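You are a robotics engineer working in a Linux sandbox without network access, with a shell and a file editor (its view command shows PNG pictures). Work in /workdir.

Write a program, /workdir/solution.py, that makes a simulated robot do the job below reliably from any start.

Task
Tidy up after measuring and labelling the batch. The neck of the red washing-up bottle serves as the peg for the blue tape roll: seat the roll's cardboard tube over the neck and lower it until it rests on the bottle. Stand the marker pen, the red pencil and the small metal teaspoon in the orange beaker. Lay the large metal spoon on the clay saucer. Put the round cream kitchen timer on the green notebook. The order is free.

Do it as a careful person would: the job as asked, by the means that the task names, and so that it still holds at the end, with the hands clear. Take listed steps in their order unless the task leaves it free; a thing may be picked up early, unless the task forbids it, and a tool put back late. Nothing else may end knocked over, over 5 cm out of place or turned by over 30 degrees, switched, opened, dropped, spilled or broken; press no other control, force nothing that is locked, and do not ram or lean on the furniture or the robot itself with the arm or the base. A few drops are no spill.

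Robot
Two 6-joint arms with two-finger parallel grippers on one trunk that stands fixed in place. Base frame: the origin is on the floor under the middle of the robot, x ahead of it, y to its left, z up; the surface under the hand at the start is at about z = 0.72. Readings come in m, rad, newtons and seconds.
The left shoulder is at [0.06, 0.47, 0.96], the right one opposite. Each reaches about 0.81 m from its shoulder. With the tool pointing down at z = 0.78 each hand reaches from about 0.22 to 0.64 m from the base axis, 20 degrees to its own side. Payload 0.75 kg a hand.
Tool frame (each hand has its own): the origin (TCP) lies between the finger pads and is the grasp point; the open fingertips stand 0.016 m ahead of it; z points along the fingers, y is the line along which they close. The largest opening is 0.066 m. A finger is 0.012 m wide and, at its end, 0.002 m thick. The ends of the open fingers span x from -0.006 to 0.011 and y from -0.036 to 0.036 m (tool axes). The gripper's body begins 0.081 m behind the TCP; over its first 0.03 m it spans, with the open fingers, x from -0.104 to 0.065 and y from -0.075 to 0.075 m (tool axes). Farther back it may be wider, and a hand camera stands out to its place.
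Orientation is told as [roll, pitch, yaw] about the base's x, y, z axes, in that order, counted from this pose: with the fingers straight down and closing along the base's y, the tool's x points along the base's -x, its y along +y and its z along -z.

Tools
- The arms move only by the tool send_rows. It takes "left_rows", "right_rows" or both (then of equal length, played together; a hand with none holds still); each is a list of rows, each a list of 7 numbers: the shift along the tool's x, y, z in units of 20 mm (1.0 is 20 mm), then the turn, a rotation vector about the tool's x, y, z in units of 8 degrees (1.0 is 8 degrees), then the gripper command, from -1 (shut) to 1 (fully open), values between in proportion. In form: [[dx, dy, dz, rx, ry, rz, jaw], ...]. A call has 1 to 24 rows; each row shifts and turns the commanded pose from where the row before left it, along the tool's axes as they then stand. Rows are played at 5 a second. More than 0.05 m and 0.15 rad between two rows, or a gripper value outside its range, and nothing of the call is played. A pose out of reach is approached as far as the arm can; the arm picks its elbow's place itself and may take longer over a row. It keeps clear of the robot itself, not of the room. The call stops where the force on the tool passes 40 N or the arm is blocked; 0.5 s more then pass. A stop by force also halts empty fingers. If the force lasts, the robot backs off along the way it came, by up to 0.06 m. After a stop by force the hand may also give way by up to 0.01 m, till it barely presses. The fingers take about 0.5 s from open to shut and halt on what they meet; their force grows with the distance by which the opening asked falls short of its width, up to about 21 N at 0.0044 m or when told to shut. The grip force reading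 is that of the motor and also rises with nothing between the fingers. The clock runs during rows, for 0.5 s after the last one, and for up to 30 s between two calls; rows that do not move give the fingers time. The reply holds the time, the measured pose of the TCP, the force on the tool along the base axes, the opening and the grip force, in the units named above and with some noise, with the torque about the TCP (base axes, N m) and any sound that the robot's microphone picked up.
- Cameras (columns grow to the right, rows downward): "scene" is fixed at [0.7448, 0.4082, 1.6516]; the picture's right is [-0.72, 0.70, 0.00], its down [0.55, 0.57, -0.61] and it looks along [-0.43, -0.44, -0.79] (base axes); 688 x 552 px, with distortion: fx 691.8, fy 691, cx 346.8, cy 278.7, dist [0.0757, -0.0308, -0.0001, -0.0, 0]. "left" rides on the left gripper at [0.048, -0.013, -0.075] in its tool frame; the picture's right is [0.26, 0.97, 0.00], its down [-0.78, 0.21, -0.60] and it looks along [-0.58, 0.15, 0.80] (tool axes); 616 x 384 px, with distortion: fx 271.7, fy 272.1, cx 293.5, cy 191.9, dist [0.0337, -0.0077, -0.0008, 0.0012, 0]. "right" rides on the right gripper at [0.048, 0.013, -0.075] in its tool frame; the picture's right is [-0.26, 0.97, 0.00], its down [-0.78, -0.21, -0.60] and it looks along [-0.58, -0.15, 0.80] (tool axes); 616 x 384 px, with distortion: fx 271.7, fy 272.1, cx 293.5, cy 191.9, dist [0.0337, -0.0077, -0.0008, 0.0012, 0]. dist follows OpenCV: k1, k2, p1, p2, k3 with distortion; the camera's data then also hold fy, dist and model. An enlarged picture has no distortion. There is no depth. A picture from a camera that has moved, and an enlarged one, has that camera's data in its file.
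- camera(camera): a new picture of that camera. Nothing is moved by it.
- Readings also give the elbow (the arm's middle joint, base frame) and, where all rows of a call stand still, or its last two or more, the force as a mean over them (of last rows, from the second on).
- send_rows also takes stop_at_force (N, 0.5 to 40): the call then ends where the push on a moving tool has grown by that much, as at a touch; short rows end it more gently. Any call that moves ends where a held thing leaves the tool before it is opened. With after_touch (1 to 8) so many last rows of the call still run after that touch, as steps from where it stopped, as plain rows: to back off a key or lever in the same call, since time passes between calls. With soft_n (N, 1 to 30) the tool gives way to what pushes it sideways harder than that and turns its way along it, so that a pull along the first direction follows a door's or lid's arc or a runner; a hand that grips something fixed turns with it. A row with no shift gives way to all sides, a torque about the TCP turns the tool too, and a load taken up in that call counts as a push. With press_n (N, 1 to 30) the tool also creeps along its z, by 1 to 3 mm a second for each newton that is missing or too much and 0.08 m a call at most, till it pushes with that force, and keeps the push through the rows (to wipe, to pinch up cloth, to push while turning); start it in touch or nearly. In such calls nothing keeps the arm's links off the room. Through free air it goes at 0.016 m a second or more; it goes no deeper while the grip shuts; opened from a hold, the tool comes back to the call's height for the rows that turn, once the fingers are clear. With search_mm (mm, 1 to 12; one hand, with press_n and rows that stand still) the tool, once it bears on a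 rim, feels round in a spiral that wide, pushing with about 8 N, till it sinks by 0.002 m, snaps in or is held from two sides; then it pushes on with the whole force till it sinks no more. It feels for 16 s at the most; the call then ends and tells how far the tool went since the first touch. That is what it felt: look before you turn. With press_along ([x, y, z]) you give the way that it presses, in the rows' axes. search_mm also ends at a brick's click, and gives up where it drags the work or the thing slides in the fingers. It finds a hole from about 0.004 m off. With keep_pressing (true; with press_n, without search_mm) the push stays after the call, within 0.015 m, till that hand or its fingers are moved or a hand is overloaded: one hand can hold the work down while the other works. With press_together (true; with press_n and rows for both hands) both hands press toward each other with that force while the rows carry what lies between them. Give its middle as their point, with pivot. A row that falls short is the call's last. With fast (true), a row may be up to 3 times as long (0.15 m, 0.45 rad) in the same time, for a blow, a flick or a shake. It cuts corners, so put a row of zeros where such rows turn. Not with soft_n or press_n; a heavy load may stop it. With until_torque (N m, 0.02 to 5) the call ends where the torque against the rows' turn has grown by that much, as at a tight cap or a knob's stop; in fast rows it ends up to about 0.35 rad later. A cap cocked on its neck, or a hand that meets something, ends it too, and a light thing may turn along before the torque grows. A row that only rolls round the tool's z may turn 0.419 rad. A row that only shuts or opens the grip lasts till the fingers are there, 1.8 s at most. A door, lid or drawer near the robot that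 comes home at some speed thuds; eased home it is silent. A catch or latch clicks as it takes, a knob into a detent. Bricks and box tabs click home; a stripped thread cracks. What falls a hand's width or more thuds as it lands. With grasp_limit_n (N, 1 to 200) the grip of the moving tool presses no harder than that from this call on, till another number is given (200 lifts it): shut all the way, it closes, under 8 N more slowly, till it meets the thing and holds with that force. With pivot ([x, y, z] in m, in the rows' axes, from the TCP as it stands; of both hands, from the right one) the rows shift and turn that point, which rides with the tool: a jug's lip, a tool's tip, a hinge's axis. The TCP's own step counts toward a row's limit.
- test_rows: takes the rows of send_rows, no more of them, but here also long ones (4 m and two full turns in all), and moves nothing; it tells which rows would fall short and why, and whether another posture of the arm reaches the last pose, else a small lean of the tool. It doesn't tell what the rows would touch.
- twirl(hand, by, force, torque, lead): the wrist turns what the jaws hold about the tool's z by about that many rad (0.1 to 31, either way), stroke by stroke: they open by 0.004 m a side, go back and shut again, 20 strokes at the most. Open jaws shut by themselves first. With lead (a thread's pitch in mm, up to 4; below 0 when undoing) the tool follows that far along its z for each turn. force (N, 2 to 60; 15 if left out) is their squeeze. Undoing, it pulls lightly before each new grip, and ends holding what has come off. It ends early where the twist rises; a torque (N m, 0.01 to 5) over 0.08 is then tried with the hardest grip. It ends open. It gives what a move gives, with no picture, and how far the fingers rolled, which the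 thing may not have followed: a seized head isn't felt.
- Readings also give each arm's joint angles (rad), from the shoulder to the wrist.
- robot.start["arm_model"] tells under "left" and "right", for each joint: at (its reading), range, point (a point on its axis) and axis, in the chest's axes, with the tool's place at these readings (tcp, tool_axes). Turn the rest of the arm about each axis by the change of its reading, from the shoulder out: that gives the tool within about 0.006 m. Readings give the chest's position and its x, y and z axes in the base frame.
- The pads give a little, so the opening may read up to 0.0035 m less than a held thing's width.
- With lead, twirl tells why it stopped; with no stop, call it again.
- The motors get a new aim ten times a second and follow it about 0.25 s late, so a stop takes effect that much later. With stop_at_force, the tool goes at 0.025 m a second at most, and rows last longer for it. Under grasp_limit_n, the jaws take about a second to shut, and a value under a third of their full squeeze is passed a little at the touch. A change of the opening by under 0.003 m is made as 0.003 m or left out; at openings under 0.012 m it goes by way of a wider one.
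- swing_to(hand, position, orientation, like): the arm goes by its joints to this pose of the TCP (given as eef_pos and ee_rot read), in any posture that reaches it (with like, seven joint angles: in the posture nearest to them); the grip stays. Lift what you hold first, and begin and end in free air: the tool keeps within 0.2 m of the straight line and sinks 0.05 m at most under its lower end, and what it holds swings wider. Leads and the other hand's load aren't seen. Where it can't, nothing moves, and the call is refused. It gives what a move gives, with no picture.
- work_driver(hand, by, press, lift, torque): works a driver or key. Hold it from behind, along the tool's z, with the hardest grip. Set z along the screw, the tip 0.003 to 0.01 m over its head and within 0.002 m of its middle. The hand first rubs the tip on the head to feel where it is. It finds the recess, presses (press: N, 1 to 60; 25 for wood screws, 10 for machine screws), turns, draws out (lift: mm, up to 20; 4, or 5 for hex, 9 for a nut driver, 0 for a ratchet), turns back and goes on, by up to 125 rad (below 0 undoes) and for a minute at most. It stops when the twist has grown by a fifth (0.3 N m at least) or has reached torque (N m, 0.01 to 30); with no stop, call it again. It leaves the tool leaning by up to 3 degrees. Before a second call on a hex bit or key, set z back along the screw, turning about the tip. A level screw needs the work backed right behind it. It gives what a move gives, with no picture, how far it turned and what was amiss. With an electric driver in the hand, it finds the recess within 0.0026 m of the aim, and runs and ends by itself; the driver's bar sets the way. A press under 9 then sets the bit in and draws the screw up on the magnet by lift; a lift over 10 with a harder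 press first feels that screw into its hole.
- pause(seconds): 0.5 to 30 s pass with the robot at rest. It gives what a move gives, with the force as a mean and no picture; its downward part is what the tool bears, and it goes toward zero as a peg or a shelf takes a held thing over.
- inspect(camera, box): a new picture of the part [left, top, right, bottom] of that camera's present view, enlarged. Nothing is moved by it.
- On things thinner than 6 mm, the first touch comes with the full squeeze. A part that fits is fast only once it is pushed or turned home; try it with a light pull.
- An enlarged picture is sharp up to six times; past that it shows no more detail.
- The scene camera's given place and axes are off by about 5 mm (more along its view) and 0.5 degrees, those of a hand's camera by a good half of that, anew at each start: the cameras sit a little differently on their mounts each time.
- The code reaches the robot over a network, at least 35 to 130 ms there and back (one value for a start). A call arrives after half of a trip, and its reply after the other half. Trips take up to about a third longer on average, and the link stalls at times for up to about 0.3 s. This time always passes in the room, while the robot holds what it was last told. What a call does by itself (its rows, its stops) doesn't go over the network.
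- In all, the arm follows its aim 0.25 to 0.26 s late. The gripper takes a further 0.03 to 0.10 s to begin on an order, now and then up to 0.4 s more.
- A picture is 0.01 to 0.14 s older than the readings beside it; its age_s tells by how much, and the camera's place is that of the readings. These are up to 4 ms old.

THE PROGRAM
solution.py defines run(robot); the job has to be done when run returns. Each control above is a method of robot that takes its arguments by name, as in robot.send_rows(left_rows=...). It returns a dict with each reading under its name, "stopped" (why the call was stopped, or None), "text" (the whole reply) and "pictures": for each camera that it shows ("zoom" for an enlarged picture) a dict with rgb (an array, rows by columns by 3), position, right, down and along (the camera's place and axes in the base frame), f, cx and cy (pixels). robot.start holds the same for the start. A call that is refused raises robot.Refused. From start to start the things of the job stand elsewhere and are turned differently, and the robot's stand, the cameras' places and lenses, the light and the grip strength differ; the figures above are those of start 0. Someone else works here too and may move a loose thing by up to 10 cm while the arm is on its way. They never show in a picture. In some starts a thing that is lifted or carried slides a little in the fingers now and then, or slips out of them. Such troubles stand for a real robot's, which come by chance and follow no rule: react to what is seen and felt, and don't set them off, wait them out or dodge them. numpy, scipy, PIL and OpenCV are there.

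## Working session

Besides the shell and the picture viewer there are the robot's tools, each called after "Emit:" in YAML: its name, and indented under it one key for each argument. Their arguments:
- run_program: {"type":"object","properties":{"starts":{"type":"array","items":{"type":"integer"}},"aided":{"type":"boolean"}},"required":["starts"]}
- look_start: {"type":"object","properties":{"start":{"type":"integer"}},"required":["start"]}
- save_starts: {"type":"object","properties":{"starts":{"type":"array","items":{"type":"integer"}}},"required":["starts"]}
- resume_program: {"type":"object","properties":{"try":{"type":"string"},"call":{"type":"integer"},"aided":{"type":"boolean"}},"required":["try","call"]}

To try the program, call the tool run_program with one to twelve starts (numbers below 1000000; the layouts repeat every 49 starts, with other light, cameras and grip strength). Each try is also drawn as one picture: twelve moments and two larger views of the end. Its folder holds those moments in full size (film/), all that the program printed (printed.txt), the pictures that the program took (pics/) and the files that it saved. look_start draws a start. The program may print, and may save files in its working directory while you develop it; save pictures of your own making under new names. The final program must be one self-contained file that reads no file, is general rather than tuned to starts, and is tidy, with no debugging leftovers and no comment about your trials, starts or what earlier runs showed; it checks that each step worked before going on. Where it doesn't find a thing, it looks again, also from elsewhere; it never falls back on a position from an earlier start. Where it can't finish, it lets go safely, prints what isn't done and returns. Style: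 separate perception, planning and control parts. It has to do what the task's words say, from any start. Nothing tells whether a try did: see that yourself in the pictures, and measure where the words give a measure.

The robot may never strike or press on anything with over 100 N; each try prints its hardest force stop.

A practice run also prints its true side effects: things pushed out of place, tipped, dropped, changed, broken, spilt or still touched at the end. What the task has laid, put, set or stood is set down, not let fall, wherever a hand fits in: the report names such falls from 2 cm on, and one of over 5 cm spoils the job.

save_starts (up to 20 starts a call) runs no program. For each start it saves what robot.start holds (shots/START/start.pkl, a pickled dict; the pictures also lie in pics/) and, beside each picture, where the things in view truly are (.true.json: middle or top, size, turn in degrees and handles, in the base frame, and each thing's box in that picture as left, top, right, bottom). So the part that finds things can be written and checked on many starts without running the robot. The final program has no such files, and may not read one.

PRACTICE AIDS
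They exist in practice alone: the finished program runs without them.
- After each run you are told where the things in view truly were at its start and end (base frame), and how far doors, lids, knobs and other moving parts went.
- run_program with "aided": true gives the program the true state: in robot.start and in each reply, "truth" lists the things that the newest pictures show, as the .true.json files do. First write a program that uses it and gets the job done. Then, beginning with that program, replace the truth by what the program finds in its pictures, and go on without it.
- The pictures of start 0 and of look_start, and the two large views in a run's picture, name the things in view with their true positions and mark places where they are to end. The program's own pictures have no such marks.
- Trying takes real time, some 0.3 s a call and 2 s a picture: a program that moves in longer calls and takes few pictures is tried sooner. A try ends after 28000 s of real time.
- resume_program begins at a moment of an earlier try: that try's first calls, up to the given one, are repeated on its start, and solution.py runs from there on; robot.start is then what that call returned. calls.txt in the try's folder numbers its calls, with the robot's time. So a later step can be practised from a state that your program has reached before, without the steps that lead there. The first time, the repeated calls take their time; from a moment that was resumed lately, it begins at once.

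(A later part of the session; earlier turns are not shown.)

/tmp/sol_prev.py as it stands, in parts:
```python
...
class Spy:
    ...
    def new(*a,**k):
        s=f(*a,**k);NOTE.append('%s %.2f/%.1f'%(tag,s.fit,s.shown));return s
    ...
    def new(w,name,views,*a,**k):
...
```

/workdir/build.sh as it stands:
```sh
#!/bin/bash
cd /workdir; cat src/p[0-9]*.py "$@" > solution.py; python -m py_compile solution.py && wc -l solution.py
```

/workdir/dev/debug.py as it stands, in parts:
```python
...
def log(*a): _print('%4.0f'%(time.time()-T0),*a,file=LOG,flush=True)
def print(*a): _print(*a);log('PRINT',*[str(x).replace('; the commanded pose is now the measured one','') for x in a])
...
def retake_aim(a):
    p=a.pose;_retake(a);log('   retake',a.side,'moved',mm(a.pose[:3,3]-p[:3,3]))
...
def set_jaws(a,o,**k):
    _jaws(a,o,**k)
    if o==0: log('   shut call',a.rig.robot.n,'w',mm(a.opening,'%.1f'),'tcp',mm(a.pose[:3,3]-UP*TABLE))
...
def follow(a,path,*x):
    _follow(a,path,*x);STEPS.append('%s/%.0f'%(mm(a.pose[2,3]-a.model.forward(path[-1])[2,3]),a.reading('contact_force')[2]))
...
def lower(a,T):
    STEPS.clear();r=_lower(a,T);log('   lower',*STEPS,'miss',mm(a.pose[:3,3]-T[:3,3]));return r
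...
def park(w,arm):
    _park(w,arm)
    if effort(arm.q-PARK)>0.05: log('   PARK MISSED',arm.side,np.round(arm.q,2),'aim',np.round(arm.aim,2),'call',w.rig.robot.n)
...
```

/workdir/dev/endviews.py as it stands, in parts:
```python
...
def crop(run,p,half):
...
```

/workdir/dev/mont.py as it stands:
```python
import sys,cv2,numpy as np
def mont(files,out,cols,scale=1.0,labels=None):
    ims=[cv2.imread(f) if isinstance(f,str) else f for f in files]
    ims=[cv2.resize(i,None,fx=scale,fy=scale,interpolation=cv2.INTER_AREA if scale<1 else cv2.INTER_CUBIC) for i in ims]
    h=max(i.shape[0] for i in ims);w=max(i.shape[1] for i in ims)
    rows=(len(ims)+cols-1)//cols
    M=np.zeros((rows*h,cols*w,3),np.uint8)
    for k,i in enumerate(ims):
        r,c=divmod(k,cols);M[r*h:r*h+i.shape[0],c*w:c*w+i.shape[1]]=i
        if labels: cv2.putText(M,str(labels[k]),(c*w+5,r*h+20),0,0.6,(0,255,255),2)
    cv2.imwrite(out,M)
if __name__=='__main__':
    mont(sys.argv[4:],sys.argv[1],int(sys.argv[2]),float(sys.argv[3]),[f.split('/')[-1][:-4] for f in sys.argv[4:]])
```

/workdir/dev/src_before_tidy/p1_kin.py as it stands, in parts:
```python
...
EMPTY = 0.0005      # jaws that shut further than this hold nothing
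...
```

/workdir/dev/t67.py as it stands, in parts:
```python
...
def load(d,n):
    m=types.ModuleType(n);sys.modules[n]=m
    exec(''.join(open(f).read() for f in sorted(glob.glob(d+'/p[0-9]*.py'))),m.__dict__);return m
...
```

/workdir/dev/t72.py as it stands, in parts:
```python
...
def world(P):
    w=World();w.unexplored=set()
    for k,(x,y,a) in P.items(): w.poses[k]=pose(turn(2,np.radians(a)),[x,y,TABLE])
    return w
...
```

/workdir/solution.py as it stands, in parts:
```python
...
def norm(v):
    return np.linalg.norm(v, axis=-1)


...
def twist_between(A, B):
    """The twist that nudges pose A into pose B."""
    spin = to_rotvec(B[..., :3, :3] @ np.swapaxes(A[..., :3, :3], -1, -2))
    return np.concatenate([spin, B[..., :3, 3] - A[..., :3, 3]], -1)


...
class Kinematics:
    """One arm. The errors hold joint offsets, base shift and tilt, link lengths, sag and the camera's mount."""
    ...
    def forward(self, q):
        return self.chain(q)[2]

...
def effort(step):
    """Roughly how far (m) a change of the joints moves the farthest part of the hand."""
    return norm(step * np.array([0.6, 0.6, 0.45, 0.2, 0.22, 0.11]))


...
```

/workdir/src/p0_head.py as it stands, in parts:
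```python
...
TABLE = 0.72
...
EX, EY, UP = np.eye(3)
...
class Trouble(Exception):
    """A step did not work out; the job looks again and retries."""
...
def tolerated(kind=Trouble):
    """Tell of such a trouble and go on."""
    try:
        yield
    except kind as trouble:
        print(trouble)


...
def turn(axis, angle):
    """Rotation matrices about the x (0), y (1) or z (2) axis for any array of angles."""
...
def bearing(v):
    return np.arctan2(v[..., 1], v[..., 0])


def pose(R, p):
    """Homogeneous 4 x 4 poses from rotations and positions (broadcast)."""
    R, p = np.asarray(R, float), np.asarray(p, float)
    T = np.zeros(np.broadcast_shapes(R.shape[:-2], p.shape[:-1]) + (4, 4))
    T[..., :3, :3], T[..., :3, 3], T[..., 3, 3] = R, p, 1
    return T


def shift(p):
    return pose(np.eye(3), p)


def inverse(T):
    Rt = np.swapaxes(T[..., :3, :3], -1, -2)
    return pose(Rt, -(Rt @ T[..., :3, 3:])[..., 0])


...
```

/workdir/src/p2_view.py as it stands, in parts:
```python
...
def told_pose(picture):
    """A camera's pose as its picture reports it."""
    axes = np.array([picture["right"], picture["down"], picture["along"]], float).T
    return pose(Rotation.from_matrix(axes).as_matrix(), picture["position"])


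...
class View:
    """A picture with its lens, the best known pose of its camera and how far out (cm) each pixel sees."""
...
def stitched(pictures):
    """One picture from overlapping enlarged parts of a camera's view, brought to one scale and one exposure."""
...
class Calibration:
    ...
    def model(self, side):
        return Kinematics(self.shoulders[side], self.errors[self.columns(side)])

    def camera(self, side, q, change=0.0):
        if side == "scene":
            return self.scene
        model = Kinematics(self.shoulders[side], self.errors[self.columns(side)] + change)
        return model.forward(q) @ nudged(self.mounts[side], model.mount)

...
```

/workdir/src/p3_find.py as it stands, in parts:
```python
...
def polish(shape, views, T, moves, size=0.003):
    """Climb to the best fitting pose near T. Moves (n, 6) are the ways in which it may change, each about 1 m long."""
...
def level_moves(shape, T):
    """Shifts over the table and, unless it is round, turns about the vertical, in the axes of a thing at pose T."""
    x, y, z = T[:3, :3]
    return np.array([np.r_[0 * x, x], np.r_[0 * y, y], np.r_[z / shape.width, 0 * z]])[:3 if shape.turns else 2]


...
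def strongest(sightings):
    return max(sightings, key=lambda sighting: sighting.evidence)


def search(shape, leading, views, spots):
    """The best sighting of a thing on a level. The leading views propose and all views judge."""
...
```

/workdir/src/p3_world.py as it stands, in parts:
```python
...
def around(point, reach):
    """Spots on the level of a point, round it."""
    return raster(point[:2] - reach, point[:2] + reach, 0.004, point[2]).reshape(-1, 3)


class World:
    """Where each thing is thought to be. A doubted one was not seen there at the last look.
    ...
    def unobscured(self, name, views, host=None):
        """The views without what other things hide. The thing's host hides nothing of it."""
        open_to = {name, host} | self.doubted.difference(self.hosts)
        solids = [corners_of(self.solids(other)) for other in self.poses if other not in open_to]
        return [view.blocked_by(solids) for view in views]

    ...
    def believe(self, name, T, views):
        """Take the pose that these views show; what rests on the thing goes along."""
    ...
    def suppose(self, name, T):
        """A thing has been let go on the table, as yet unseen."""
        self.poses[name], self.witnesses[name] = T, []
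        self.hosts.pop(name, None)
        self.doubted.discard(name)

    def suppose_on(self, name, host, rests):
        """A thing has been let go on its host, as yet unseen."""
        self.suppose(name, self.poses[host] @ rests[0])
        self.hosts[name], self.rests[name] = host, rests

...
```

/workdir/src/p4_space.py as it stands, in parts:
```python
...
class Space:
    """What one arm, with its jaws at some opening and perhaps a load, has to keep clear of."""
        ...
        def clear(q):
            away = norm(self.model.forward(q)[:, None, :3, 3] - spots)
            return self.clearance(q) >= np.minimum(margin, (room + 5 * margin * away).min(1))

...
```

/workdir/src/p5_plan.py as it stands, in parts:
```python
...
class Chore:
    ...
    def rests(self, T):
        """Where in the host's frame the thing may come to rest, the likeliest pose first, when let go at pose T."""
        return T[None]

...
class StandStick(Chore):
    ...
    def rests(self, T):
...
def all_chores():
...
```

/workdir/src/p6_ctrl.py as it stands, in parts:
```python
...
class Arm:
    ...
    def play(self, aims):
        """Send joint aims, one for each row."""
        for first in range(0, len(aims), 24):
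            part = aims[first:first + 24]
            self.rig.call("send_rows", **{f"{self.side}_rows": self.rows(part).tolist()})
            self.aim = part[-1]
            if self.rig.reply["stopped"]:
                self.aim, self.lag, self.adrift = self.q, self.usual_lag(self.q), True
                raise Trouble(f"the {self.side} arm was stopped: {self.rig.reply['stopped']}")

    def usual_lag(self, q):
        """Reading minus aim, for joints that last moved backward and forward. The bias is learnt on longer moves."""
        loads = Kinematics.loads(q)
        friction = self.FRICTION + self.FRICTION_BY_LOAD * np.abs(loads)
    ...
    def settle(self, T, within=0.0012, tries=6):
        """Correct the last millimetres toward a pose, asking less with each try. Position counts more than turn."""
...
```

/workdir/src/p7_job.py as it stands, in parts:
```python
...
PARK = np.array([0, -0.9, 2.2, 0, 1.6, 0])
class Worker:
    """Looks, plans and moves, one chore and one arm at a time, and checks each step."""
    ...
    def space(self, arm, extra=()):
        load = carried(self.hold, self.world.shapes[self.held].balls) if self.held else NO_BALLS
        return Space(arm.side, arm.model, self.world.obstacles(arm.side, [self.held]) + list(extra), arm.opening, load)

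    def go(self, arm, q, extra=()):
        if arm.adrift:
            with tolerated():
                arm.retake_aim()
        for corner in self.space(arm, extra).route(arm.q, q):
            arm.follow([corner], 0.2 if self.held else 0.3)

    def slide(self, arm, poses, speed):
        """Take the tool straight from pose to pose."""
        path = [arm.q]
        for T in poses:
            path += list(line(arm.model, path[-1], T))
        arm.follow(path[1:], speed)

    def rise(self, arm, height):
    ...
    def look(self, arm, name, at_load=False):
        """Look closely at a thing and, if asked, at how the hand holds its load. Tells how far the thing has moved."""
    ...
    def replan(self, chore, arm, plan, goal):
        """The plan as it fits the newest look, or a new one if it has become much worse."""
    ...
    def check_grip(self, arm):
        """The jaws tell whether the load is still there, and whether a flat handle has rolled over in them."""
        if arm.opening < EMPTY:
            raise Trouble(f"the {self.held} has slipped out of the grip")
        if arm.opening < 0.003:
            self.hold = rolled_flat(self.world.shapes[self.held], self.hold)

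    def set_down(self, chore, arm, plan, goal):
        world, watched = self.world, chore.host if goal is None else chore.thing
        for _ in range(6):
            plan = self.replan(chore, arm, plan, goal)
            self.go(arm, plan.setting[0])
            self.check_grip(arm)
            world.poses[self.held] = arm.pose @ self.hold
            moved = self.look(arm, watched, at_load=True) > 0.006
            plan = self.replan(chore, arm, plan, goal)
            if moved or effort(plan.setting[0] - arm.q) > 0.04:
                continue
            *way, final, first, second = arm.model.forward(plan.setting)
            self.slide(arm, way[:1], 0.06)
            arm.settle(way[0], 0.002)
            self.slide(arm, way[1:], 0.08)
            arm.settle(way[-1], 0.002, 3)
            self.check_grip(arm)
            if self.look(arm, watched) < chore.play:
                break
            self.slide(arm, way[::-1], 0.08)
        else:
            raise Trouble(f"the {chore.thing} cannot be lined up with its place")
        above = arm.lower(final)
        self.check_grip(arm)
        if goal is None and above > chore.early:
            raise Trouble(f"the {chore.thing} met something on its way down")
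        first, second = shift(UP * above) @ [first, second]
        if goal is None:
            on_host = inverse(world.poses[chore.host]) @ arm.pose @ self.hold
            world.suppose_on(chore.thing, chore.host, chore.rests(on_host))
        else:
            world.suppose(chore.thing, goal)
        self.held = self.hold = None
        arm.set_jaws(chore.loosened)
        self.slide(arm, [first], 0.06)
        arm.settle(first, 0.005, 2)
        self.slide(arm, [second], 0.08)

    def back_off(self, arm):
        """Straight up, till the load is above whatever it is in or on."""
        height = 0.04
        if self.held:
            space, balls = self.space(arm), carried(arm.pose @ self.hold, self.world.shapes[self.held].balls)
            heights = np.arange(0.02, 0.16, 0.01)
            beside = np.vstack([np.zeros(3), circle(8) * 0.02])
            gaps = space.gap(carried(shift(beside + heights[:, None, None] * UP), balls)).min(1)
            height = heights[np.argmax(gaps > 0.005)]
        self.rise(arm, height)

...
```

```bash
cd /workdir && cp dev/solution_v14.py solution.py; cat > dev/t94.py <<'E'
"""How often do played paths cross the straight wrist, and how do they end?"""
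import glob,pickle,sys
import numpy as np
sys.path.insert(0,'/workdir')
from solution import effort
rows=[]
for f in sorted(glob.glob('runs/0[3-6]*/lags.pkl')):
    try: L=pickle.load(open(f,'rb'))
    except Exception: continue
    for r in L:
        if 'aims' not in r: continue
        a=np.vstack([r['aim0'],r['aims']]);miss=effort(r['q']-a[-1])
        cross=(a[:,4].min()<0<a[:,4].max())
        rows.append((f[5:-9],r['call'],r['side'],cross,np.abs(a[:,4]).min(),miss,r['stopped'],r['held'],a,r['q']))
print(len({r[0] for r in rows}),'runs',len(rows),'plays',sum(r[3] for r in rows),'crossings', sum(r[3] and bool(r[7]) for r in rows),'with load')
for r in rows:
    if r[5]>0.04 and not r[6]:
        print(r[0],r[1],r[2],'cross',r[3],'min %.2f miss %.2f'%r[4:6],r[7],'aim',np.round(r[8][-1],2),'q',np.round(r[9],2))
E
python dev/t94.py | cut -c1-200 | head -40
```

```text
107 runs 24202 plays 833 crossings 290 with load
041_start3 1 left cross False min 1.60 miss 0.05 None aim [ 0.   -0.91  2.21 -0.    1.6   0.  ] q [ 0.08 -0.91  2.21 -0.04  1.61  0.07]
041_start57 1 left cross False min 1.60 miss 0.04 None aim [ 0.   -0.91  2.21  0.    1.6   0.  ] q [ 0.07 -0.91  2.21 -0.03  1.6   0.06]
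042_start2 85 right cross False min 1.06 miss 0.04 timer aim [ 0.38  0.57  1.68  0.77  1.11 -2.28] q [ 0.37  0.64  1.67  0.77  1.1  -2.29]
042_start2 129 right cross False min 0.96 miss 0.05 timer aim [ 0.31  0.64  1.64  0.96  1.02 -2.09] q [ 0.3   0.72  1.63  0.95  1.02 -2.1 ]
042_start2 130 right cross False min 1.02 miss 0.05 timer aim [ 0.39  0.55  1.68  0.79  1.09 -2.26] q [ 0.38  0.63  1.68  0.8   1.08 -2.27]
042_start2 131 right cross False min 1.09 miss 0.04 timer aim [ 0.42  0.52  1.79  0.64  1.25 -2.47] q [ 0.41  0.6   1.79  0.64  1.24 -2.47]
042_start2 132 right cross False min 1.25 miss 0.04 timer aim [ 0.44  0.49  1.91  0.44  1.36 -2.68] q [ 0.43  0.55  1.9   0.45  1.35 -2.69]
042_start2 142 right cross False min 1.26 miss 0.04 None aim [ 0.41  0.61  1.8   0.42  1.35 -2.7 ] q [ 0.4   0.67  1.81  0.42  1.34 -2.72]
042_start2 143 right cross False min 1.35 miss 0.04 None aim [ 0.37  0.58  1.71  0.4   1.46 -2.68] q [ 0.37  0.65  1.72  0.4   1.45 -2.69]
042_start2 258 right cross False min 0.70 miss 0.04 None aim [ 0.9   0.66  1.5  -0.17  0.7   0.6 ] q [ 0.9   0.73  1.5  -0.15  0.69  0.58]
042_start2 267 right cross False min 0.64 miss 0.04 teaspoon aim [ 0.91  0.62  1.47 -0.15  0.74  0.59] q [ 0.9   0.69  1.49 -0.13  0.73  0.58]
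042_start2 275 right cross False min 1.30 miss 0.04 teaspoon aim [ 0.61  0.54  1.95 -0.22 -1.3   0.39] q [ 0.62  0.61  1.94 -0.22 -1.32  0.4 ]
042_start2 277 right cross False min 1.45 miss 0.04 teaspoon aim [ 0.61  0.77  1.93 -0.24 -1.45  0.36] q [ 0.61  0.84  1.92 -0.24 -1.46  0.36]
042_start2 283 right cross False min 1.43 miss 0.04 None aim [ 0.61  0.75  1.95 -0.23 -1.43  0.36] q [ 0.61  0.82  1.94 -0.23 -1.44  0.36]
042_start2 284 right cross False min 1.36 miss 0.04 None aim [ 0.6   0.63  1.99 -0.24 -1.36  0.38] q [ 0.61  0.7   1.99 -0.24 -1.38  0.38]
042_start2 285 right cross False min 1.15 miss 0.04 None aim [ 0.58  0.44  1.89 -0.26 -1.15  0.3 ] q [ 0.59  0.5   1.91 -0.26 -1.16  0.3 ]
042_start2 313 right cross False min 0.86 miss 0.04 marker aim [ 1.21  0.7   1.32 -0.17  0.96  1.39] q [ 1.21  0.76  1.34 -0.16  0.94  1.38]
042_start2 327 right cross False min 1.14 miss 0.04 None aim [ 1.04  0.78  1.21 -1.26  1.16 -1.11] q [ 1.03  0.85  1.21 -1.25  1.14 -1.1 ]
042_start2 328 right cross False min 1.16 miss 0.04 None aim [ 1.04  0.72  1.19 -1.24  1.17 -1.19] q [ 1.03  0.79  1.21 -1.23  1.16 -1.18]
042_start2 344 right cross False min 0.82 miss 0.04 None aim [0.64 0.41 1.45 0.68 0.82 0.45] q [0.64 0.48 1.47 0.7  0.82 0.44]
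042_start2 450 right cross False min 0.10 miss 0.05 None aim [ 0.77 -0.34  2.4  -0.09  0.1   2.6 ] q [ 0.75 -0.32  2.42  0.11  0.09  2.4 ]
042_start22 310 right cross False min 1.62 miss 0.04 None aim [ 0.02 -0.9   2.19 -0.02  1.62  0.02] q [-0.05 -0.91  2.21  0.01  1.6  -0.04]
042_start3 1 left cross False min 1.60 miss 0.05 None aim [ 0.   -0.91  2.2  -0.    1.6   0.  ] q [ 0.08 -0.92  2.2  -0.04  1.61  0.07]
042_start57 135 right cross False min 0.25 miss 0.05 timer aim [ 0.61  0.61  2.11 -0.02 -0.25 -0.01] q [ 0.61  0.54  2.08 -0.04 -0.29  0.01]
042_start57 145 right cross False min 0.27 miss 0.04 timer aim [ 0.66  0.59  2.12 -0.   -0.27 -0.03] q [ 0.67  0.52  2.1   0.01 -0.29 -0.03]
042_start57 154 right cross False min 0.26 miss 0.04 timer aim [ 0.65  0.6   2.1  -0.02 -0.26 -0.01] q [ 0.65  0.53  2.08 -0.01 -0.29 -0.03]
042_start57 183 right cross False min 0.18 miss 0.05 timer aim [ 0.57  0.66  1.99 -0.01 -0.18 -0.02] q [ 0.56  0.59  1.96 -0.02 -0.22 -0.02]
042_start57 408 right cross False min 0.19 miss 0.04 teaspoon aim [ 0.78  0.62  0.99 -0.5   0.19  0.63] q [ 0.78  0.68  0.98 -0.43  0.21  0.57]
043_start57 307 right cross True min 0.01 miss 0.09 teaspoon aim [ 0.76  0.72  1.23 -0.81 -0.27 -2.4 ] q [ 0.76  0.68  1.11 -0.91  0.01 -2.16]
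043_start58 125 left cross True min 0.00 miss 0.27 None aim [-0.76  0.44  2.3   0.01 -0.52 -0.05] q [-0.56  0.09  2.26 -0.13  0.01  0.11]
044_start101 397 right cross True min 0.02 miss 0.04 None aim [ 0.   -0.9   2.21 -0.01  1.6   0.01] q [-0.07 -0.9   2.21  0.02  1.59 -0.06]
044_start101 398 right cross False min 1.60 miss 0.04 None aim [ 0.   -0.9   2.21 -0.01  1.6   0.01] q [-0.07 -0.9   2.21  0.02  1.59 -0.06]
044_start104 1 left cross False min 1.60 miss 0.04 None aim [ 0.   -0.91  2.2  -0.    1.6   0.  ] q [ 0.07 -0.91  2.2  -0.04  1.6   0.06]
044_start109 275 right cross False min 0.01 miss 0.04 teaspoon aim [ 0.86  0.82  1.29 -0.38  0.01  0.27] q [ 0.86  0.83  1.29 -0.21  0.02  0.1 ]
044_start109 278 right cross False min 0.01 miss 0.04 None aim [ 0.86  0.72  1.27 -0.15  0.08  0.04] q [ 0.86  0.78  1.28 -0.06  0.08 -0.05]
044_start98 2 left cross False min 1.60 miss 0.04 None aim [ 0.   -0.91  2.2  -0.    1.6   0.  ] q [ 0.07 -0.91  2.21 -0.04  1.6   0.06]
045_start113 2 left cross False min 1.60 miss 0.04 None aim [ 0.   -0.91  2.2   0.    1.6   0.  ] q [ 0.07 -0.91  2.21 -0.03  1.6   0.06]
045_start115 320 right cross False min 0.01 miss 0.04 None aim [ 0.73  0.62  1.06 -0.15 -0.01 -0.05] q [ 0.73  0.69  1.05 -0.17  0.01 -0.02]
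045_start116 2 left cross False min 1.60 miss 0.04 None aim [ 0.   -0.91  2.2   0.    1.6   0.  ] q [ 0.07 -0.9   2.2  -0.04  1.59  0.06]
```

```bash
cd /workdir && cat >> dev/t94.py <<'E'
print('---- big misses')
from solution import Kinematics,twist_between,norm
K=Kinematics(np.zeros(3));n=0
for i,r in enumerate(rows):
    tw=twist_between(K.forward(r[9]),K.forward(r[8][-1]))
    if not r[6] and (norm(tw[3:])>0.05 or norm(tw[:3])>0.2):
        n+=1
        print('BIG',r[0],r[1],r[2],'cross',r[3],'min %.2f miss %.2f'%r[4:6],r[7],'from',np.round(r[8][0,3:],2),'aim',np.round(r[8][-1,3:],2),'q',np.round(r[9][3:],2),'steps4',np.round(r[8][np.argsort(np.abs(r[8][:,4]))[:2],4],3),'| next %.2f'%rows[i+1][5])
print('BIG count',n)
E
python dev/t94.py | grep BIG | cut -c1-220 | head -30; grep -h "TEXT" runs/068*/log.txt | head -3; git log 2>/dev/null | head -1; grep -n -i "singular\|reach, appro" -r dev/*.py | head -5 | cut -c1-200
```

```text
BIG 042_start57 135 right cross False min 0.25 miss 0.05 timer from [-0.02 -0.26 -0.01] aim [-0.02 -0.25 -0.01] q [-0.04 -0.29  0.01] steps4 [-0.25 -0.25] | next 0.07
BIG 042_start57 183 right cross False min 0.18 miss 0.05 timer from [-0.01 -0.19 -0.02] aim [-0.01 -0.18 -0.02] q [-0.02 -0.22 -0.02] steps4 [-0.183 -0.183] | next 0.07
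BIG 043_start50 265 right cross False min 0.31 miss 0.03 teaspoon from [ 0.54 -0.31  2.73] aim [ 0.55 -0.32  2.73] q [ 0.54 -0.32  2.74] steps4 [-0.31  -0.323] | next 0.01
BIG 043_start57 307 right cross True min 0.01 miss 0.09 teaspoon from [-0.7   0.13 -2.3 ] aim [-0.81 -0.27 -2.4 ] q [-0.91  0.01 -2.16] steps4 [0.01  0.102] | next 0.00
BIG 043_start58 125 left cross True min 0.00 miss 0.27 None from [ 0.01  1.59 -0.01] aim [ 0.01 -0.52 -0.05] q [-0.13  0.01  0.11] steps4 [-0.004  0.103] | next 0.00
BIG 046_start107 234 right cross False min 0.20 miss 0.04 teaspoon from [ 0.02 -0.2  -0.03] aim [ 0.02 -0.2  -0.03] q [ 0.02 -0.2  -0.03] steps4 [-0.204 -0.204] | next 0.01
BIG 046_start107 245 right cross False min 0.09 miss 0.04 None from [ 0.03 -0.15 -0.04] aim [ 0.05 -0.09 -0.06] q [ 0.07 -0.09 -0.08] steps4 [-0.088 -0.097] | next 0.03
BIG 046_start107 348 right cross False min 0.22 miss 0.04 None from [-0.05 -0.29 -2.77] aim [-0.08 -0.22 -2.76] q [-0.08 -0.22 -2.77] steps4 [-0.224 -0.233] | next 0.04
BIG 046_start121 122 left cross True min 0.02 miss 0.34 None from [-0.01  1.6   0.  ] aim [ 0.69 -0.69 -0.24] q [0.28 0.02 0.03] steps4 [-0.017  0.099] | next 0.00
BIG 046_start99 24 left cross False min 0.32 miss 0.03 None from [1.83 0.35 1.82] aim [1.81 0.32 1.74] q [1.84 0.33 1.71] steps4 [0.324 0.328] | next 0.03
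BIG 049_start149 387 right cross True min 0.01 miss 0.81 None from [ 0.11 -0.6  -0.02] aim [-0.   1.6  0. ] q [-0.11 -0.02  0.15] steps4 [ 0.012 -0.095] | next 0.81
BIG 049_start149 388 right cross False min 1.60 miss 0.81 None from [-0.   1.6  0. ] aim [-0.   1.6  0. ] q [-0.12 -0.01  0.17] steps4 [1.601 1.601] | next 0.01
BIG 050_start155 378 left cross True min 0.05 miss 0.11 None from [-1.12 -0.21 -1.41] aim [-1.15  0.17 -1.26] q [-1.02 -0.01 -1.46] steps4 [ 0.052 -0.091] | next 0.14
BIG 050_start155 379 left cross False min 0.17 miss 0.14 None from [-1.15  0.17 -1.26] aim [-0.46  0.81 -0.6 ] q [-0.28  0.61 -0.91] steps4 [0.166 0.187] | next 0.20
BIG 050_start155 380 left cross False min 0.81 miss 0.20 None from [-0.46  0.81 -0.6 ] aim [-0.32  1.1  -0.37] q [-0.1   0.91 -0.77] steps4 [0.81  0.837] | next 0.29
BIG 050_start155 381 left cross False min 1.10 miss 0.29 None from [-0.32  1.1  -0.37] aim [-0.15  1.39 -0.17] q [ 0.05  1.23 -0.71] steps4 [1.104 1.13 ] | next 0.40
BIG 050_start155 382 left cross False min 1.39 miss 0.40 None from [-0.15  1.39 -0.17] aim [-0.02  1.61  0.02] q [ 0.12  1.52 -0.71] steps4 [1.393 1.406] | next 0.40
BIG 050_start155 383 left cross False min 1.61 miss 0.40 None from [-0.02  1.61  0.02] aim [-0.02  1.61  0.02] q [ 0.12  1.52 -0.71] steps4 [1.614 1.614] | next 0.01
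BIG 050_start156 257 right cross False min 0.07 miss 0.03 teaspoon from [ 0.13 -0.07 -0.13] aim [ 0.13 -0.07 -0.13] q [ 0.16 -0.06 -0.16] steps4 [-0.068 -0.068] | next 0.01
BIG 052_start198 260 left cross True min 0.01 miss 0.40 None from [ 0.63 -0.73  1.88] aim [ 0.01  1.61 -0.  ] q [-0.07  0.62  1.23] steps4 [-0.005  0.058] | next 0.40
BIG 052_start198 261 left cross False min 1.61 miss 0.40 None from [ 0.01  1.61 -0.  ] aim [ 0.01  1.61 -0.  ] q [-0.07  0.62  1.23] steps4 [1.61 1.61] | next 0.01
BIG 056_start33 292 right cross True min 0.00 miss 0.16 marker from [-0.77  0.12 -1.14] aim [-1.09 -0.26 -2.21] q [-1.19  0.01 -1.22] steps4 [-0.004  0.023] | next 0.20
BIG 056_start33 293 right cross False min 0.26 miss 0.20 marker from [-1.09 -0.26 -2.21] aim [-1.08 -0.29 -2.26] q [-0.25 -0.05 -2.19] steps4 [-0.262 -0.284] | next 0.03
BIG 056_start76 29 left cross True min 0.01 miss 0.20 None from [ 0.81 -0.5   1.94] aim [-0.32  0.37  2.79] q [ 0.4  -0.    2.18] steps4 [ 0.009 -0.068] | next 0.01
BIG 056_start83 367 left cross False min 0.31 miss 0.04 None from [-0.33  0.31  0.29] aim [-0.18  0.34  0.12] q [-0.18  0.34  0.12] steps4 [0.315 0.315] | next 0.03
BIG 057_start73 475 left cross False min 0.73 miss 0.12 None from [ 0.07  0.73 -2.28] aim [-0.19  0.97 -2.22] q [-0.21  0.85 -2.1 ] steps4 [0.732 0.76 ] | next 0.01
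BIG 057_start75 137 right cross False min 0.24 miss 0.04 teaspoon from [0.28 1.   0.44] aim [0.15 0.24 0.04] q [0.12 0.25 0.07] steps4 [0.238 0.28 ] | next 0.01
BIG 059_start173 286 right cross False min 0.22 miss 0.03 teaspoon from [0.32 0.4  1.55] aim [0.05 0.22 0.5 ] q [0.05 0.22 0.51] steps4 [0.216 0.226] | next 0.02
BIG 059_start173 302 right cross False min 0.05 miss 0.04 None from [ 0.03 -0.11 -0.05] aim [ 0.03 -0.05 -0.05] q [ 0.1  -0.05 -0.12] steps4 [-0.046 -0.055] | next 0.03
BIG 059_start175 307 right cross True min 0.02 miss 0.41 None from [-0.   1.6  0. ] aim [-0.4  -0.8   2.23] q [-0.15  0.01  1.38] steps4 [ 0.019 -0.086] | next 0.01
 807    TEXT call 317 ["right hand out of reach, approached as far as the arm can: row 4 (row 4: the arm can't take that pose from this posture; short by 0.004 m and 0.035 rad)"]
```

```bash
cd /workdir && python - <<'E'
import glob,json
import numpy as np
from PIL import Image,ImageDraw
def series(run,p,half,keep):
    out=[]
    for f in sorted(glob.glob(f'runs/{run}/pics/*_zoom.json'),key=lambda f:int(f.split('/')[-1].split('_')[0])):
        c=json.load(open(f));d=np.array(p)-c['position'];z=d@c['along']
        u,v=c['f']*(d@c['right'])/z+c['cx'],c['f']*(d@c['down'])/z+c['cy'];r=c['f']*half/z
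        if min(u,v,688-u,548-v)>0.25*r: out.append((f,u,v,r))
    return [out[i] for i in keep(len(out))]
W=Image.new('RGB',(1520,760));D=ImageDraw.Draw(W)
rows=series('067_start355',(.45,.32,.76),.13,lambda n:range(min(n,16)))[:16]+series('067_start354',(.38,.32,.74),.15,lambda n:range(min(n,8)))+series('067_start356',(.56,-.104,.8),.13,lambda n:range(n-12,n-4))
for k,(f,u,v,r) in enumerate(rows):
    W.paste(Image.open(f[:-5]+'.png').convert('RGB').crop((int(u-r),int(v-r),int(u+r),int(v+r))).resize((190,190),Image.LANCZOS),(190*(k%8),190*(k//8)))
    D.text((190*(k%8)+3,190*(k//8)+3),f.split('/')[1][-3:]+' #'+f.split('/')[-1][:-10],fill='yellow')
W.save('dev/m.png')
E
```

```text
(no output)
```

View /workdir/dev/m.png

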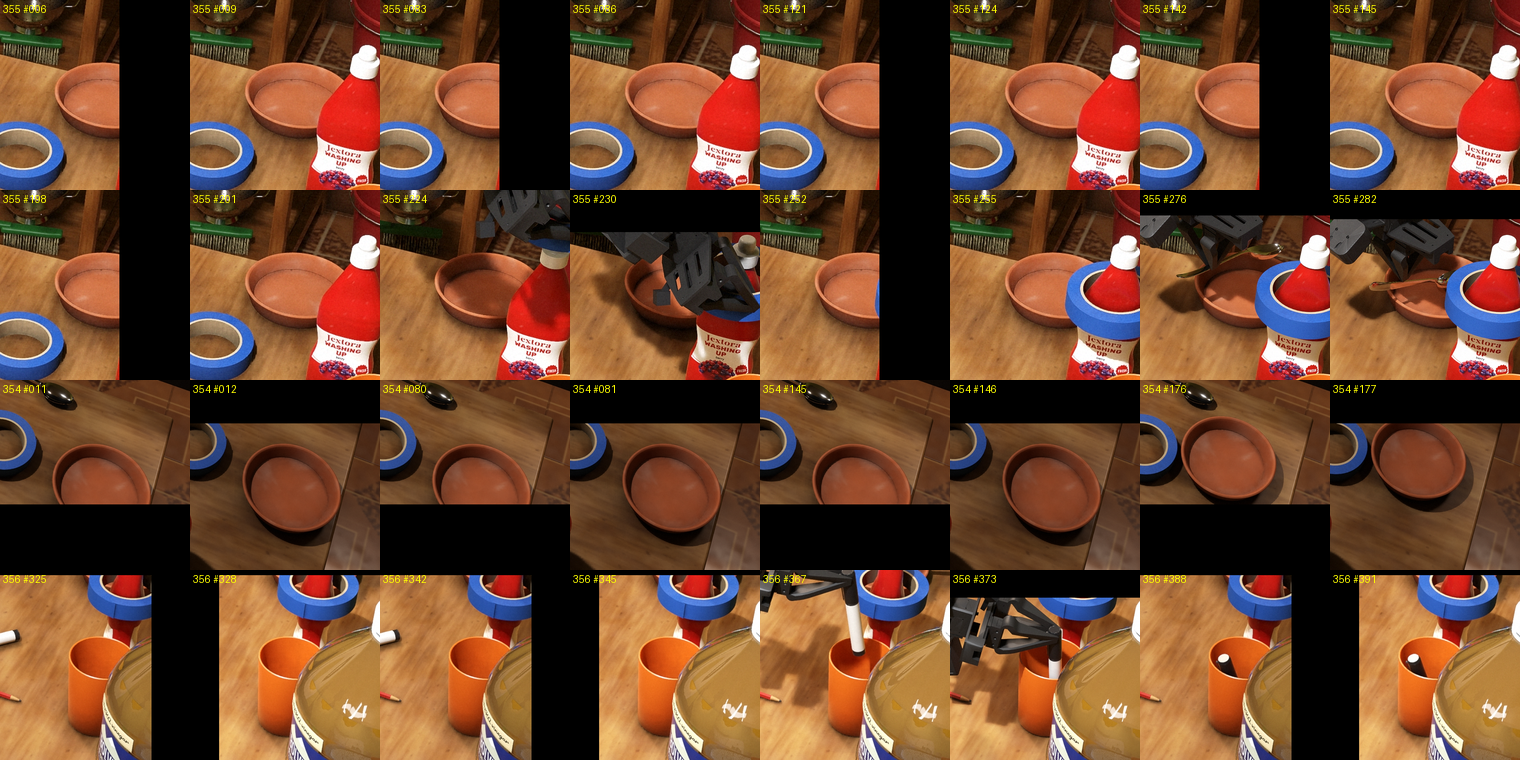

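```bash
cd /workdir && python - <<'E'
import glob
from PIL import Image,ImageDraw
fs=sorted([f for f in glob.glob('runs/067_start356/pics/*.png') if 'zoom' not in f and 'scene' not in f],key=lambda f:int(f.split('/')[-1].split('_')[0]))
print([f.split('/')[-1] for f in fs[-12:]])
fs=[fs[i] for i in (-9,-6,-5,-1)]
W=Image.new('RGB',(1232,768));D=ImageDraw.Draw(W)
for k,f in enumerate(fs):
    W.paste(Image.open(f).convert('RGB'),(616*(k%2),384*(k//2)));D.text((616*(k%2)+3,384*(k//2)+3),f.split('/')[-1],fill='yellow')
W.save('dev/m.png')
E
sed -n 1,60p dev/lib.py | cut -c1-220
```

```text
['306_right.png', '331_right.png', '333_right.png', '336_right.png', '348_right.png', '354_right.png', '366_right.png', '372_right.png', '396_right.png', '400_right.png', '411_right.png', '416_right.png']
import glob
def load(pattern='p[0-9]*.py'):
    g={'__name__':'lib'}
    import sys,types
    m=types.ModuleType('sol');sys.modules['sol']=m
    for f in sorted(glob.glob('/workdir/src/'+pattern)):
        exec(compile(open(f).read(),f,'exec'),m.__dict__)
    return m
S=load()
globals().update({k:v for k,v in S.__dict__.items() if not k.startswith('__')})
np.set_printoptions(precision=3,suppress=True,linewidth=220)
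import pickle
class FakeRobot:
    def __init__(s,start): s.start=start
def load_log(run):
    d=pickle.load(open(f'/workdir/dev/data/{run}.pkl' if isinstance(run,int) else '/workdir/runs/%s/log.pkl'%run,'rb'))
    for e in d['trace']:
        if 'picture' in e and e['picture']['rgb'].ndim==1: e['picture']['rgb']=cv2.imdecode(e['picture']['rgb'],1)
    return d
from mont import mont
def calibrated(run,count=99):
    d=load_log(run);rig=Rig(FakeRobot(d['start']));cal=rig.calibration;cal.errors=d['errors']
    for a in rig.arms.values(): a.model=cal.model(a.side)
    views=[]
    for e in d['trace']:
        c=e.get('camera')
        if c is None or c=='full' or len(views)>=count: continue
        rig.reply=e['reply']
        v=View(e['picture'],cal.scene if c=='scene' else cal.camera(c,rig.arms[c].q));v.cam=c;v.about=e.get('about');v.reply=e['reply']
        [v.hide(a.balls()) for a in rig.arms.values()];views.append(v)
    return d,rig,views
def tpose(t,z=TABLE): return pose(turn(2,np.radians(t['yaw'])),[*t['centre'][:2],z])
def plane_img(v,T,ur,vr,res,ax=(0,1),off=0.0,step=0.01):
    U,V=np.meshgrid(np.arange(ur[0],ur[1],res),np.arange(vr[1],vr[0],-res));P=np.zeros(U.shape+(3,))+off
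    P[...,ax[0]]=U;P[...,ax[1]]=V
    im,seen=v.sample(v.rgb,apply(T,P.reshape(-1,3)).reshape(P.shape));im=im[...,::-1].copy()
    if step:
        from geo import grid
        grid(im,ur,vr,res,step)
    return im,seen.mean()
RUNS={0:'006_start0',1:'007_start1',2:'007_start2',3:'007_start3',4:'007_start4',5:'008_start5',**{k:'009_start%d'%k for k in range(6,10)},**{k:'010_start%d'%k for k in range(10,20)}}
def truths(d):
    """truth by name at start, and latest at each entry"""
    return {t['name']:t for t in d['start']['truth']}
NAMES={'bottle':'washing-up liquid','beaker':'orange beaker','timer':'kitchen timer','tape':'masking tape','saucer':'plant saucer','notebook':'notebook','marker':'marker pen','pencil':'pencil','spoon':'spoon','teaspoon':
def draw(v,shape,T,im=None,gap=0.0012):
    """edge elements coloured by their contrast"""
    if im is None: im=np.ascontiguousarray(np.clip(v.rgb[...,::-1],0,255).astype(np.uint8))
    at,tg,col,c2,fr,bk,sp,sl=np.moveaxis(shape.outline,1,0);sight=apply(inverse(T),v.eye[None])-at;n=unit(np.cross(tg,sight));r=(sl[:,0]+abs((n*sp).sum(1)))[:,None]
    c,s=contrasts(v,shape.outline,T[None],gap)
    for p,ci,si in zip(v.project(apply(T,at+n*r)),c[0],s[0]):
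        if si: cv2.circle(im,tuple((p*16).astype(int).tolist()),20,(0,255,0) if ci>0.5 else (0,255,255) if ci>0.1 else (255,0,255),-1,cv2.LINE_AA,4)
    return im
def crop(v,im,T,half=0.11,z=0.02,out=300):
    c=T[:3,3]+UP*z;p=v.project(c[None])[0];h=half*v.focal[0]/norm(c-v.eye);s=out/2/h
    return cv2.warpAffine(im,np.array([[s,0,out/2-p[0]*s],[0,s,out/2-p[1]*s]]),(out,out),flags=cv2.INTER_CUBIC if s>1 else cv2.INTER_AREA)
def true_pose(k,d,name): return pickle.load(open('/workdir/dev/gauge.pkl','rb'))[k]@tpose(truths(d)[NAMES[name]])
def load_dump(run):
    run='/workdir/runs/'+run
    return pickle.load(open(run+'/dump.pkl','rb'))
```

View /workdir/dev/m.png

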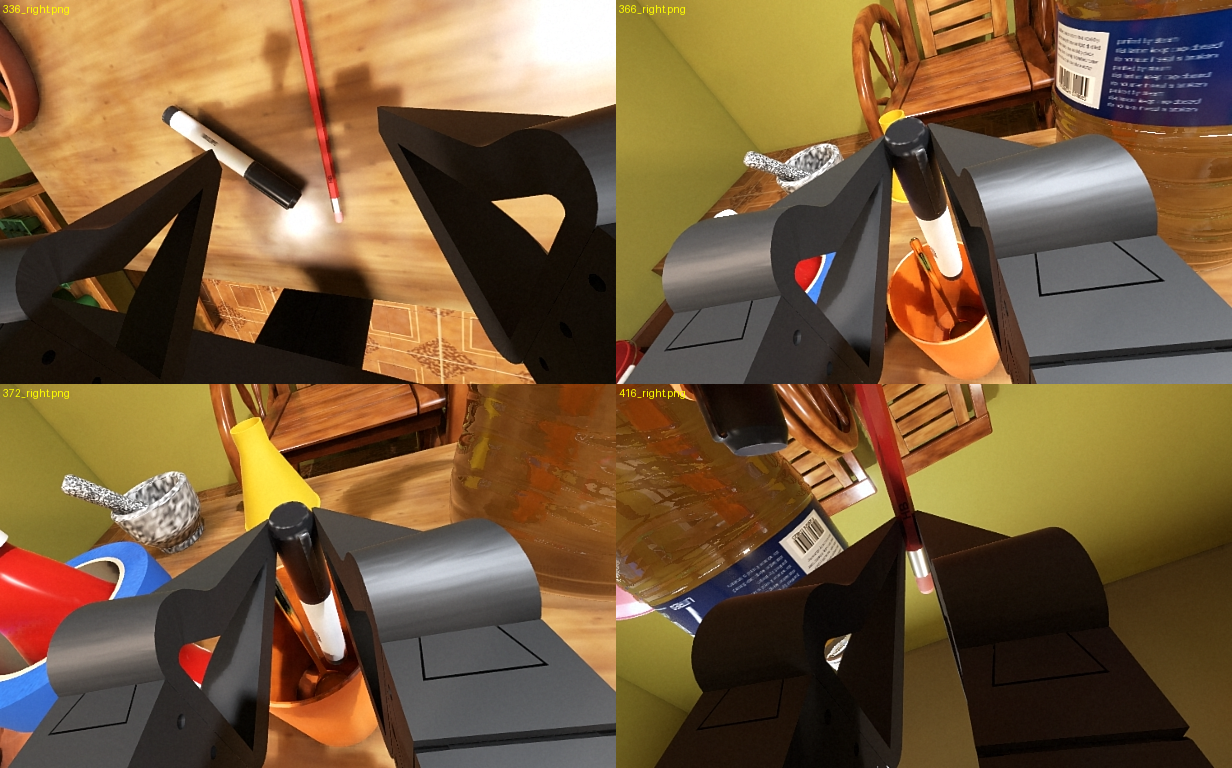

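```bash
cd /workdir && python - <<'E'
import glob,pickle,collections
w=collections.defaultdict(list)
for f in sorted(glob.glob('runs/0[4-6]*/lags.pkl')):
    try: L=pickle.load(open(f,'rb'))
    except Exception: continue
    for r in L:
        if r.get('stopped') and 'left the tool' in r['stopped']: w[r['held']].append(round(r['w']*1000,1))
for k,v in w.items(): print(k,v)
E
echo "confirm spoon:" $(cat runs/0[56]*/log.txt | grep -c "confirm spoon") "doubted:" $(cat runs/0[56]*/log.txt | grep -c "confirm spoon.*DOUBT")
cat runs/0[56]*/log.txt | grep "confirm spoon" | awk '{print $5}' | sort -n | head -8 | tr '\n' ' '
cat > dev/t95.py <<'E'
import sys,json;sys.path.insert(0,'/workdir/dev')
from lib import *
def pic(n):
    c=json.load(open(f'/workdir/runs/067_start355/pics/{n}_zoom.json'));c['rgb']=cv2.imread(f'/workdir/runs/067_start355/pics/{n}_zoom.png')[...,::-1].copy();return c
nums=sorted(int(f.split('/')[-1][:-10]) for f in glob.glob('/workdir/runs/067_start355/pics/*_zoom.json'))
for part in (nums[-9:],[n for n in nums if 250<n<262]):
    p=stitched([pic(n) for n in part]);v=View(p,told_pose(p));w=World()
    for name,at in (('bottle',(.56,.197)),('saucer',(.466,.349))):
        s=search(w.shapes[name],[v],[v],around(np.r_[at,TABLE],0.03));w.believe(name,s.T,[v])
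    w.suppose_on('tape','bottle',shift(UP*0.128)[None]);ch=all_chores()[2];sh=w.shapes['spoon'];vs=w.unobscured('spoon',[v],'saucer')
    for yaw in (40,50,60,70,80):
        T=inverse(w.poses['saucer'])@pose(turn(2,np.radians(yaw)),[0,0,0]);rests=w.poses['saucer']@ch.rests(T)
        b=strongest(polish(sh,vs,T,level_moves(sh,T),0.006) for T in rests);print(part[0],yaw,'fit %.2f shown %.2f'%(b.fit,b.shown),b.T[:3,3],'%.0f'%np.degrees(bearing(b.T[:3,0])))
E
echo; python dev/t95.py
```

```text
spoon [0.0, 0.0, 0.0, 0.0, 0.0, 0.0, 0.0]
teaspoon [0.0, 0.0, 0.0, 0.0, 0.0, 0.0]
marker [0.0, 0.0, 0.0, 0.0, 0.0, 0.0, 0.0, 0.0]
tape [0.0, 0.0, 0.0, 0.0, 0.0, 0.0, 0.0, 0.0]
pencil [0.0, 0.0, 0.0, 0.0, 0.0, 0.0]
timer [0.0, 0.0, 0.0, 0.0, 0.0]
None [21.6, 13.4]
confirm spoon: 51 doubted: 0
0.56 0.63 0.65 0.66 0.67 0.69 0.70 0.73 
586 40 fit 0.84 shown 0.63 [0.446 0.308 0.735] 53
586 50 fit 0.84 shown 0.63 [0.446 0.308 0.735] 53
586 60 fit 0.85 shown 0.62 [0.446 0.308 0.735] 53
586 70 fit 0.67 shown 0.62 [0.459 0.306 0.735] 63
586 80 fit 0.67 shown 0.62 [0.459 0.307 0.735] 63
252 40 fit 0.25 shown 0.56 [0.449 0.311 0.735] 42
252 50 fit 0.24 shown 0.58 [0.448 0.309 0.735] 45
252 60 fit 0.23 shown 0.59 [0.446 0.309 0.735] 47
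252 70 fit 0.30 shown 0.37 [0.482 0.331 0.735] 76
252 80 fit 0.31 shown 0.37 [0.489 0.321 0.735] 68
```

```bash
cd /workdir && cp -r src dev/src_v14 && python - <<'E'
p='src/p7_job.py';s=open(p).read()
def sub(old,new):
    global s
    assert s.count(old)==1,old
    s=s.replace(old,new)
sub('''    def go(self, arm, q, extra=()):
        if arm.adrift:
            with tolerated():
                arm.retake_aim()
        for corner in self.space(arm, extra).route(arm.q, q):
            arm.follow([corner], 0.2 if self.held else 0.3)
''','''    def go(self, arm, q, extra=()):
        """Take the arm to a posture. If it is held up, as it may be where its wrist is straight, it sets out anew."""
        for _ in range(4):
            if arm.adrift:
                with tolerated():
                    arm.retake_aim()
            for corner in self.space(arm, extra).route(arm.q, q):
                arm.follow([corner], 0.2 if self.held else 0.3)
                if effort(arm.q - corner) > 0.06:
                    break
            else:
                return
        raise Trouble(f"the {arm.side} arm does not get to where it is sent")
''')
a=s.index("    def set_down(self");b=s.index("    def back_off(self")
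s=s[:a]+'''    def set_down(self, chore, arm, plan, goal):
        watched = chore.host if goal is None else chore.thing
        for _ in range(6):
            plan = self.replan(chore, arm, plan, goal)
            self.go(arm, plan.setting[0])
            self.check_grip(arm)
            self.world.poses[self.held] = arm.pose @ self.hold
            moved = self.look(arm, watched, at_load=True) > 0.006
            plan = self.replan(chore, arm, plan, goal)
            if moved or effort(plan.setting[0] - arm.q) > 0.04:
                continue
            *way, final, first, second = arm.model.forward(plan.setting)
            with self.over_its_place(chore, arm, goal):
                self.descend(arm, way)
                if self.look(arm, watched) < chore.play:
                    above = arm.lower(final)
                    self.check_grip(arm)
                    break
            self.slide(arm, way[::-1], 0.08)
        else:
            raise Trouble(f"the {chore.thing} cannot be lined up with its place")
        if goal is None and above > chore.early:
            raise Trouble(f"the {chore.thing} met something on its way down")
        first, second = shift(UP * above) @ [first, second]
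        self.let_go(chore, arm, goal)
        self.slide(arm, [first], 0.06)
        arm.settle(first, 0.005, 2)
        self.slide(arm, [second], 0.08)

    def descend(self, arm, way):
        """Take the load along a way that begins and ends exactly."""
        self.slide(arm, way[:1], 0.06)
        arm.settle(way[0], 0.002)
        self.slide(arm, way[1:], 0.08)
        arm.settle(way[-1], 0.002, 3)
        self.check_grip(arm)

    @contextmanager
    def over_its_place(self, chore, arm, goal):
        """A load that slips out here has most likely landed in its place, so it is looked for there first."""
        try:
            yield
        except Trouble:
            if arm.opening < EMPTY:
                self.let_go(chore, arm, goal)
            raise

    def let_go(self, chore, arm, goal):
        if goal is None:
            on_host = inverse(self.world.poses[chore.host]) @ arm.pose @ self.hold
            self.world.suppose_on(chore.thing, chore.host, chore.rests(on_host))
        else:
            self.world.suppose(chore.thing, goal)
        self.held = self.hold = None
        arm.set_jaws(chore.loosened)

'''+s[b:]
open(p,'w').write(s)
p='src/p6_ctrl.py';s=open(p).read()
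sub('''        """Send joint aims, one for each row."""
''','''        """Send joint aims, one for each row. Where the arm falls short of one, the rest are left out."""
''')
sub('''                raise Trouble(f"the {self.side} arm was stopped: {self.rig.reply['stopped']}")
''','''                raise Trouble(f"the {self.side} arm was stopped: {self.rig.reply['stopped']}")
            if "out of reach" in self.rig.reply["text"]:
                self.adrift = True
                return
''')
open(p,'w').write(s)
E
cat >> dev/debug.py <<'E'
_route=Space.route;_go=Worker.go;ROUTES=[]
def route(s,a,b): ROUTES.append(1);return _route(s,a,b)
Space.route=route
def go(w,arm,q,*a):
    ROUTES.clear()
    try: _go(w,arm,q,*a)
    finally:
        if len(ROUTES)>1: log('   REROUTED',len(ROUTES),arm.side,w.held,'miss %.3f'%effort(arm.q-q),'call',w.rig.robot.n)
Worker.go=go
E
python - <<'E'
# how often would the arrival check have fired on past ordinary moves?
import glob,pickle,sys
import numpy as np
sys.path.insert(0,'/workdir/dev')
from lib import effort
m=[]
for f in sorted(glob.glob('/workdir/runs/0[56]*/lags.pkl')):
    for r in pickle.load(open(f,'rb')):
        if len(r['aims'])>=4 and not r['stopped']: m.append(effort(r['q']-r['aims'][-1]))
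m=np.array(m);print(len(m),np.percentile(m,[50,99,99.7]).round(3),(m>0.06).sum())
E
./build.sh dev/debug.py
```

```text
6721 [0.012 0.037 0.049] 19
2396 solution.py
```

```bash
cd /workdir && cat > dev/test_park.py <<'E'


def run(robot):
    start = dict(robot.start, pictures={c: robot.camera(camera=c)["pictures"][c] for c in ("scene", "left", "right")})

    class Resumed:
        Refused = robot.Refused

        def __getattr__(self, name):
            def call(**k):
                out = getattr(robot, name)(**k)
                print(name, out.get("left_joint angles"), "out of reach" in out["text"])
                return out
            return call
    r = Resumed()
    r.start = start
    w = Worker(r)
    w.world.unexplored.clear()
    arm = w.rig.arms["left"]
    arm.adrift = True
    w.park(arm)
    print("miss", effort(arm.q - PARK))
E
./build.sh dev/test_park.py
```

```text
2281 solution.py
```

Emit:
resume_program:
  try: "066_start349"
  call: 357

```text
start 349: the program ran to its end; ended at 544 s after 5 calls; force stops 0; side effects: none; picture: runs/071_start349/film.png
truly, at the start (base frame, m): kitchen timer middle [0.488, -0.305, 0.737], turned -160.0 degrees; notebook middle [0.33, -0.403, 0.726], turned 169.0 degrees; spoon middle [0.236, 0.116, 0.729], turned 87.0 degrees; plant saucer middle [0.374, 0.26, 0.734], turned -174.0 degrees; marker pen middle [0.382, -0.076, 0.729], turned -179.0 degrees; orange beaker middle [0.558, -0.001, 0.778], turned 21.0 degrees; pencil middle [0.315, -0.026, 0.724], turned 180.0 degrees; teaspoon middle [0.316, -0.221, 0.727], turned 171.0 degrees; masking tape middle [0.355, 0.074, 0.732], turned 145.0 degrees; washing-up liquid middle [0.595, 0.147, 0.832], turned -101.0 degrees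; dial middle [0.488, -0.305, 0.768], turned to 0.0 degrees (shut 0.0, open 355.0)
truly, at the end (base frame, m): kitchen timer middle [0.325, -0.404, 0.75], turned 148.0 degrees; notebook middle [0.33, -0.403, 0.726], turned 169.0 degrees; spoon middle [0.334, 0.271, 0.746], turned -14.0 degrees; plant saucer middle [0.374, 0.26, 0.734], turned -174.0 degrees; marker pen middle [0.579, -0.008, 0.791], turned 57.0 degrees; orange beaker middle [0.559, -0.001, 0.778], turned 21.0 degrees; pencil middle [0.553, -0.015, 0.799], turned -91.0 degrees; teaspoon middle [0.568, 0.006, 0.787], turned -144.0 degrees; masking tape middle [0.596, 0.147, 0.861], turned -136.0 degrees; washing-up liquid middle [0.595, 0.147, 0.832], turned -101.0 degrees; dial middle [0.325, -0.404, 0.781], turned to 0.0 degrees (shut 0.0, open 355.0)
truly, parts that move: dial turns from 0 (shut) to 355 (open) degrees: 0 at the start, 0 to 0 on the way, 0 at the end
swing_to [0.63, 0.304, 0.0, 1.693, 0.143, -0.005, 2.047] False
send_rows [-0.01, -0.901, 0.0, 2.199, 0.002, 1.602, -0.012] False
miss 0.006701473625772585
```

```bash
cd /workdir && ./build.sh && awk 'length>120' solution.py | wc -l && python dev/unused.py | grep -v "__init__" && cp solution.py dev/solution_v15.py
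```

```text
2259 solution.py
0
def run 2253
arg retreat thing
arg settings hold
arg rests T
arg settings hold
120 0
```

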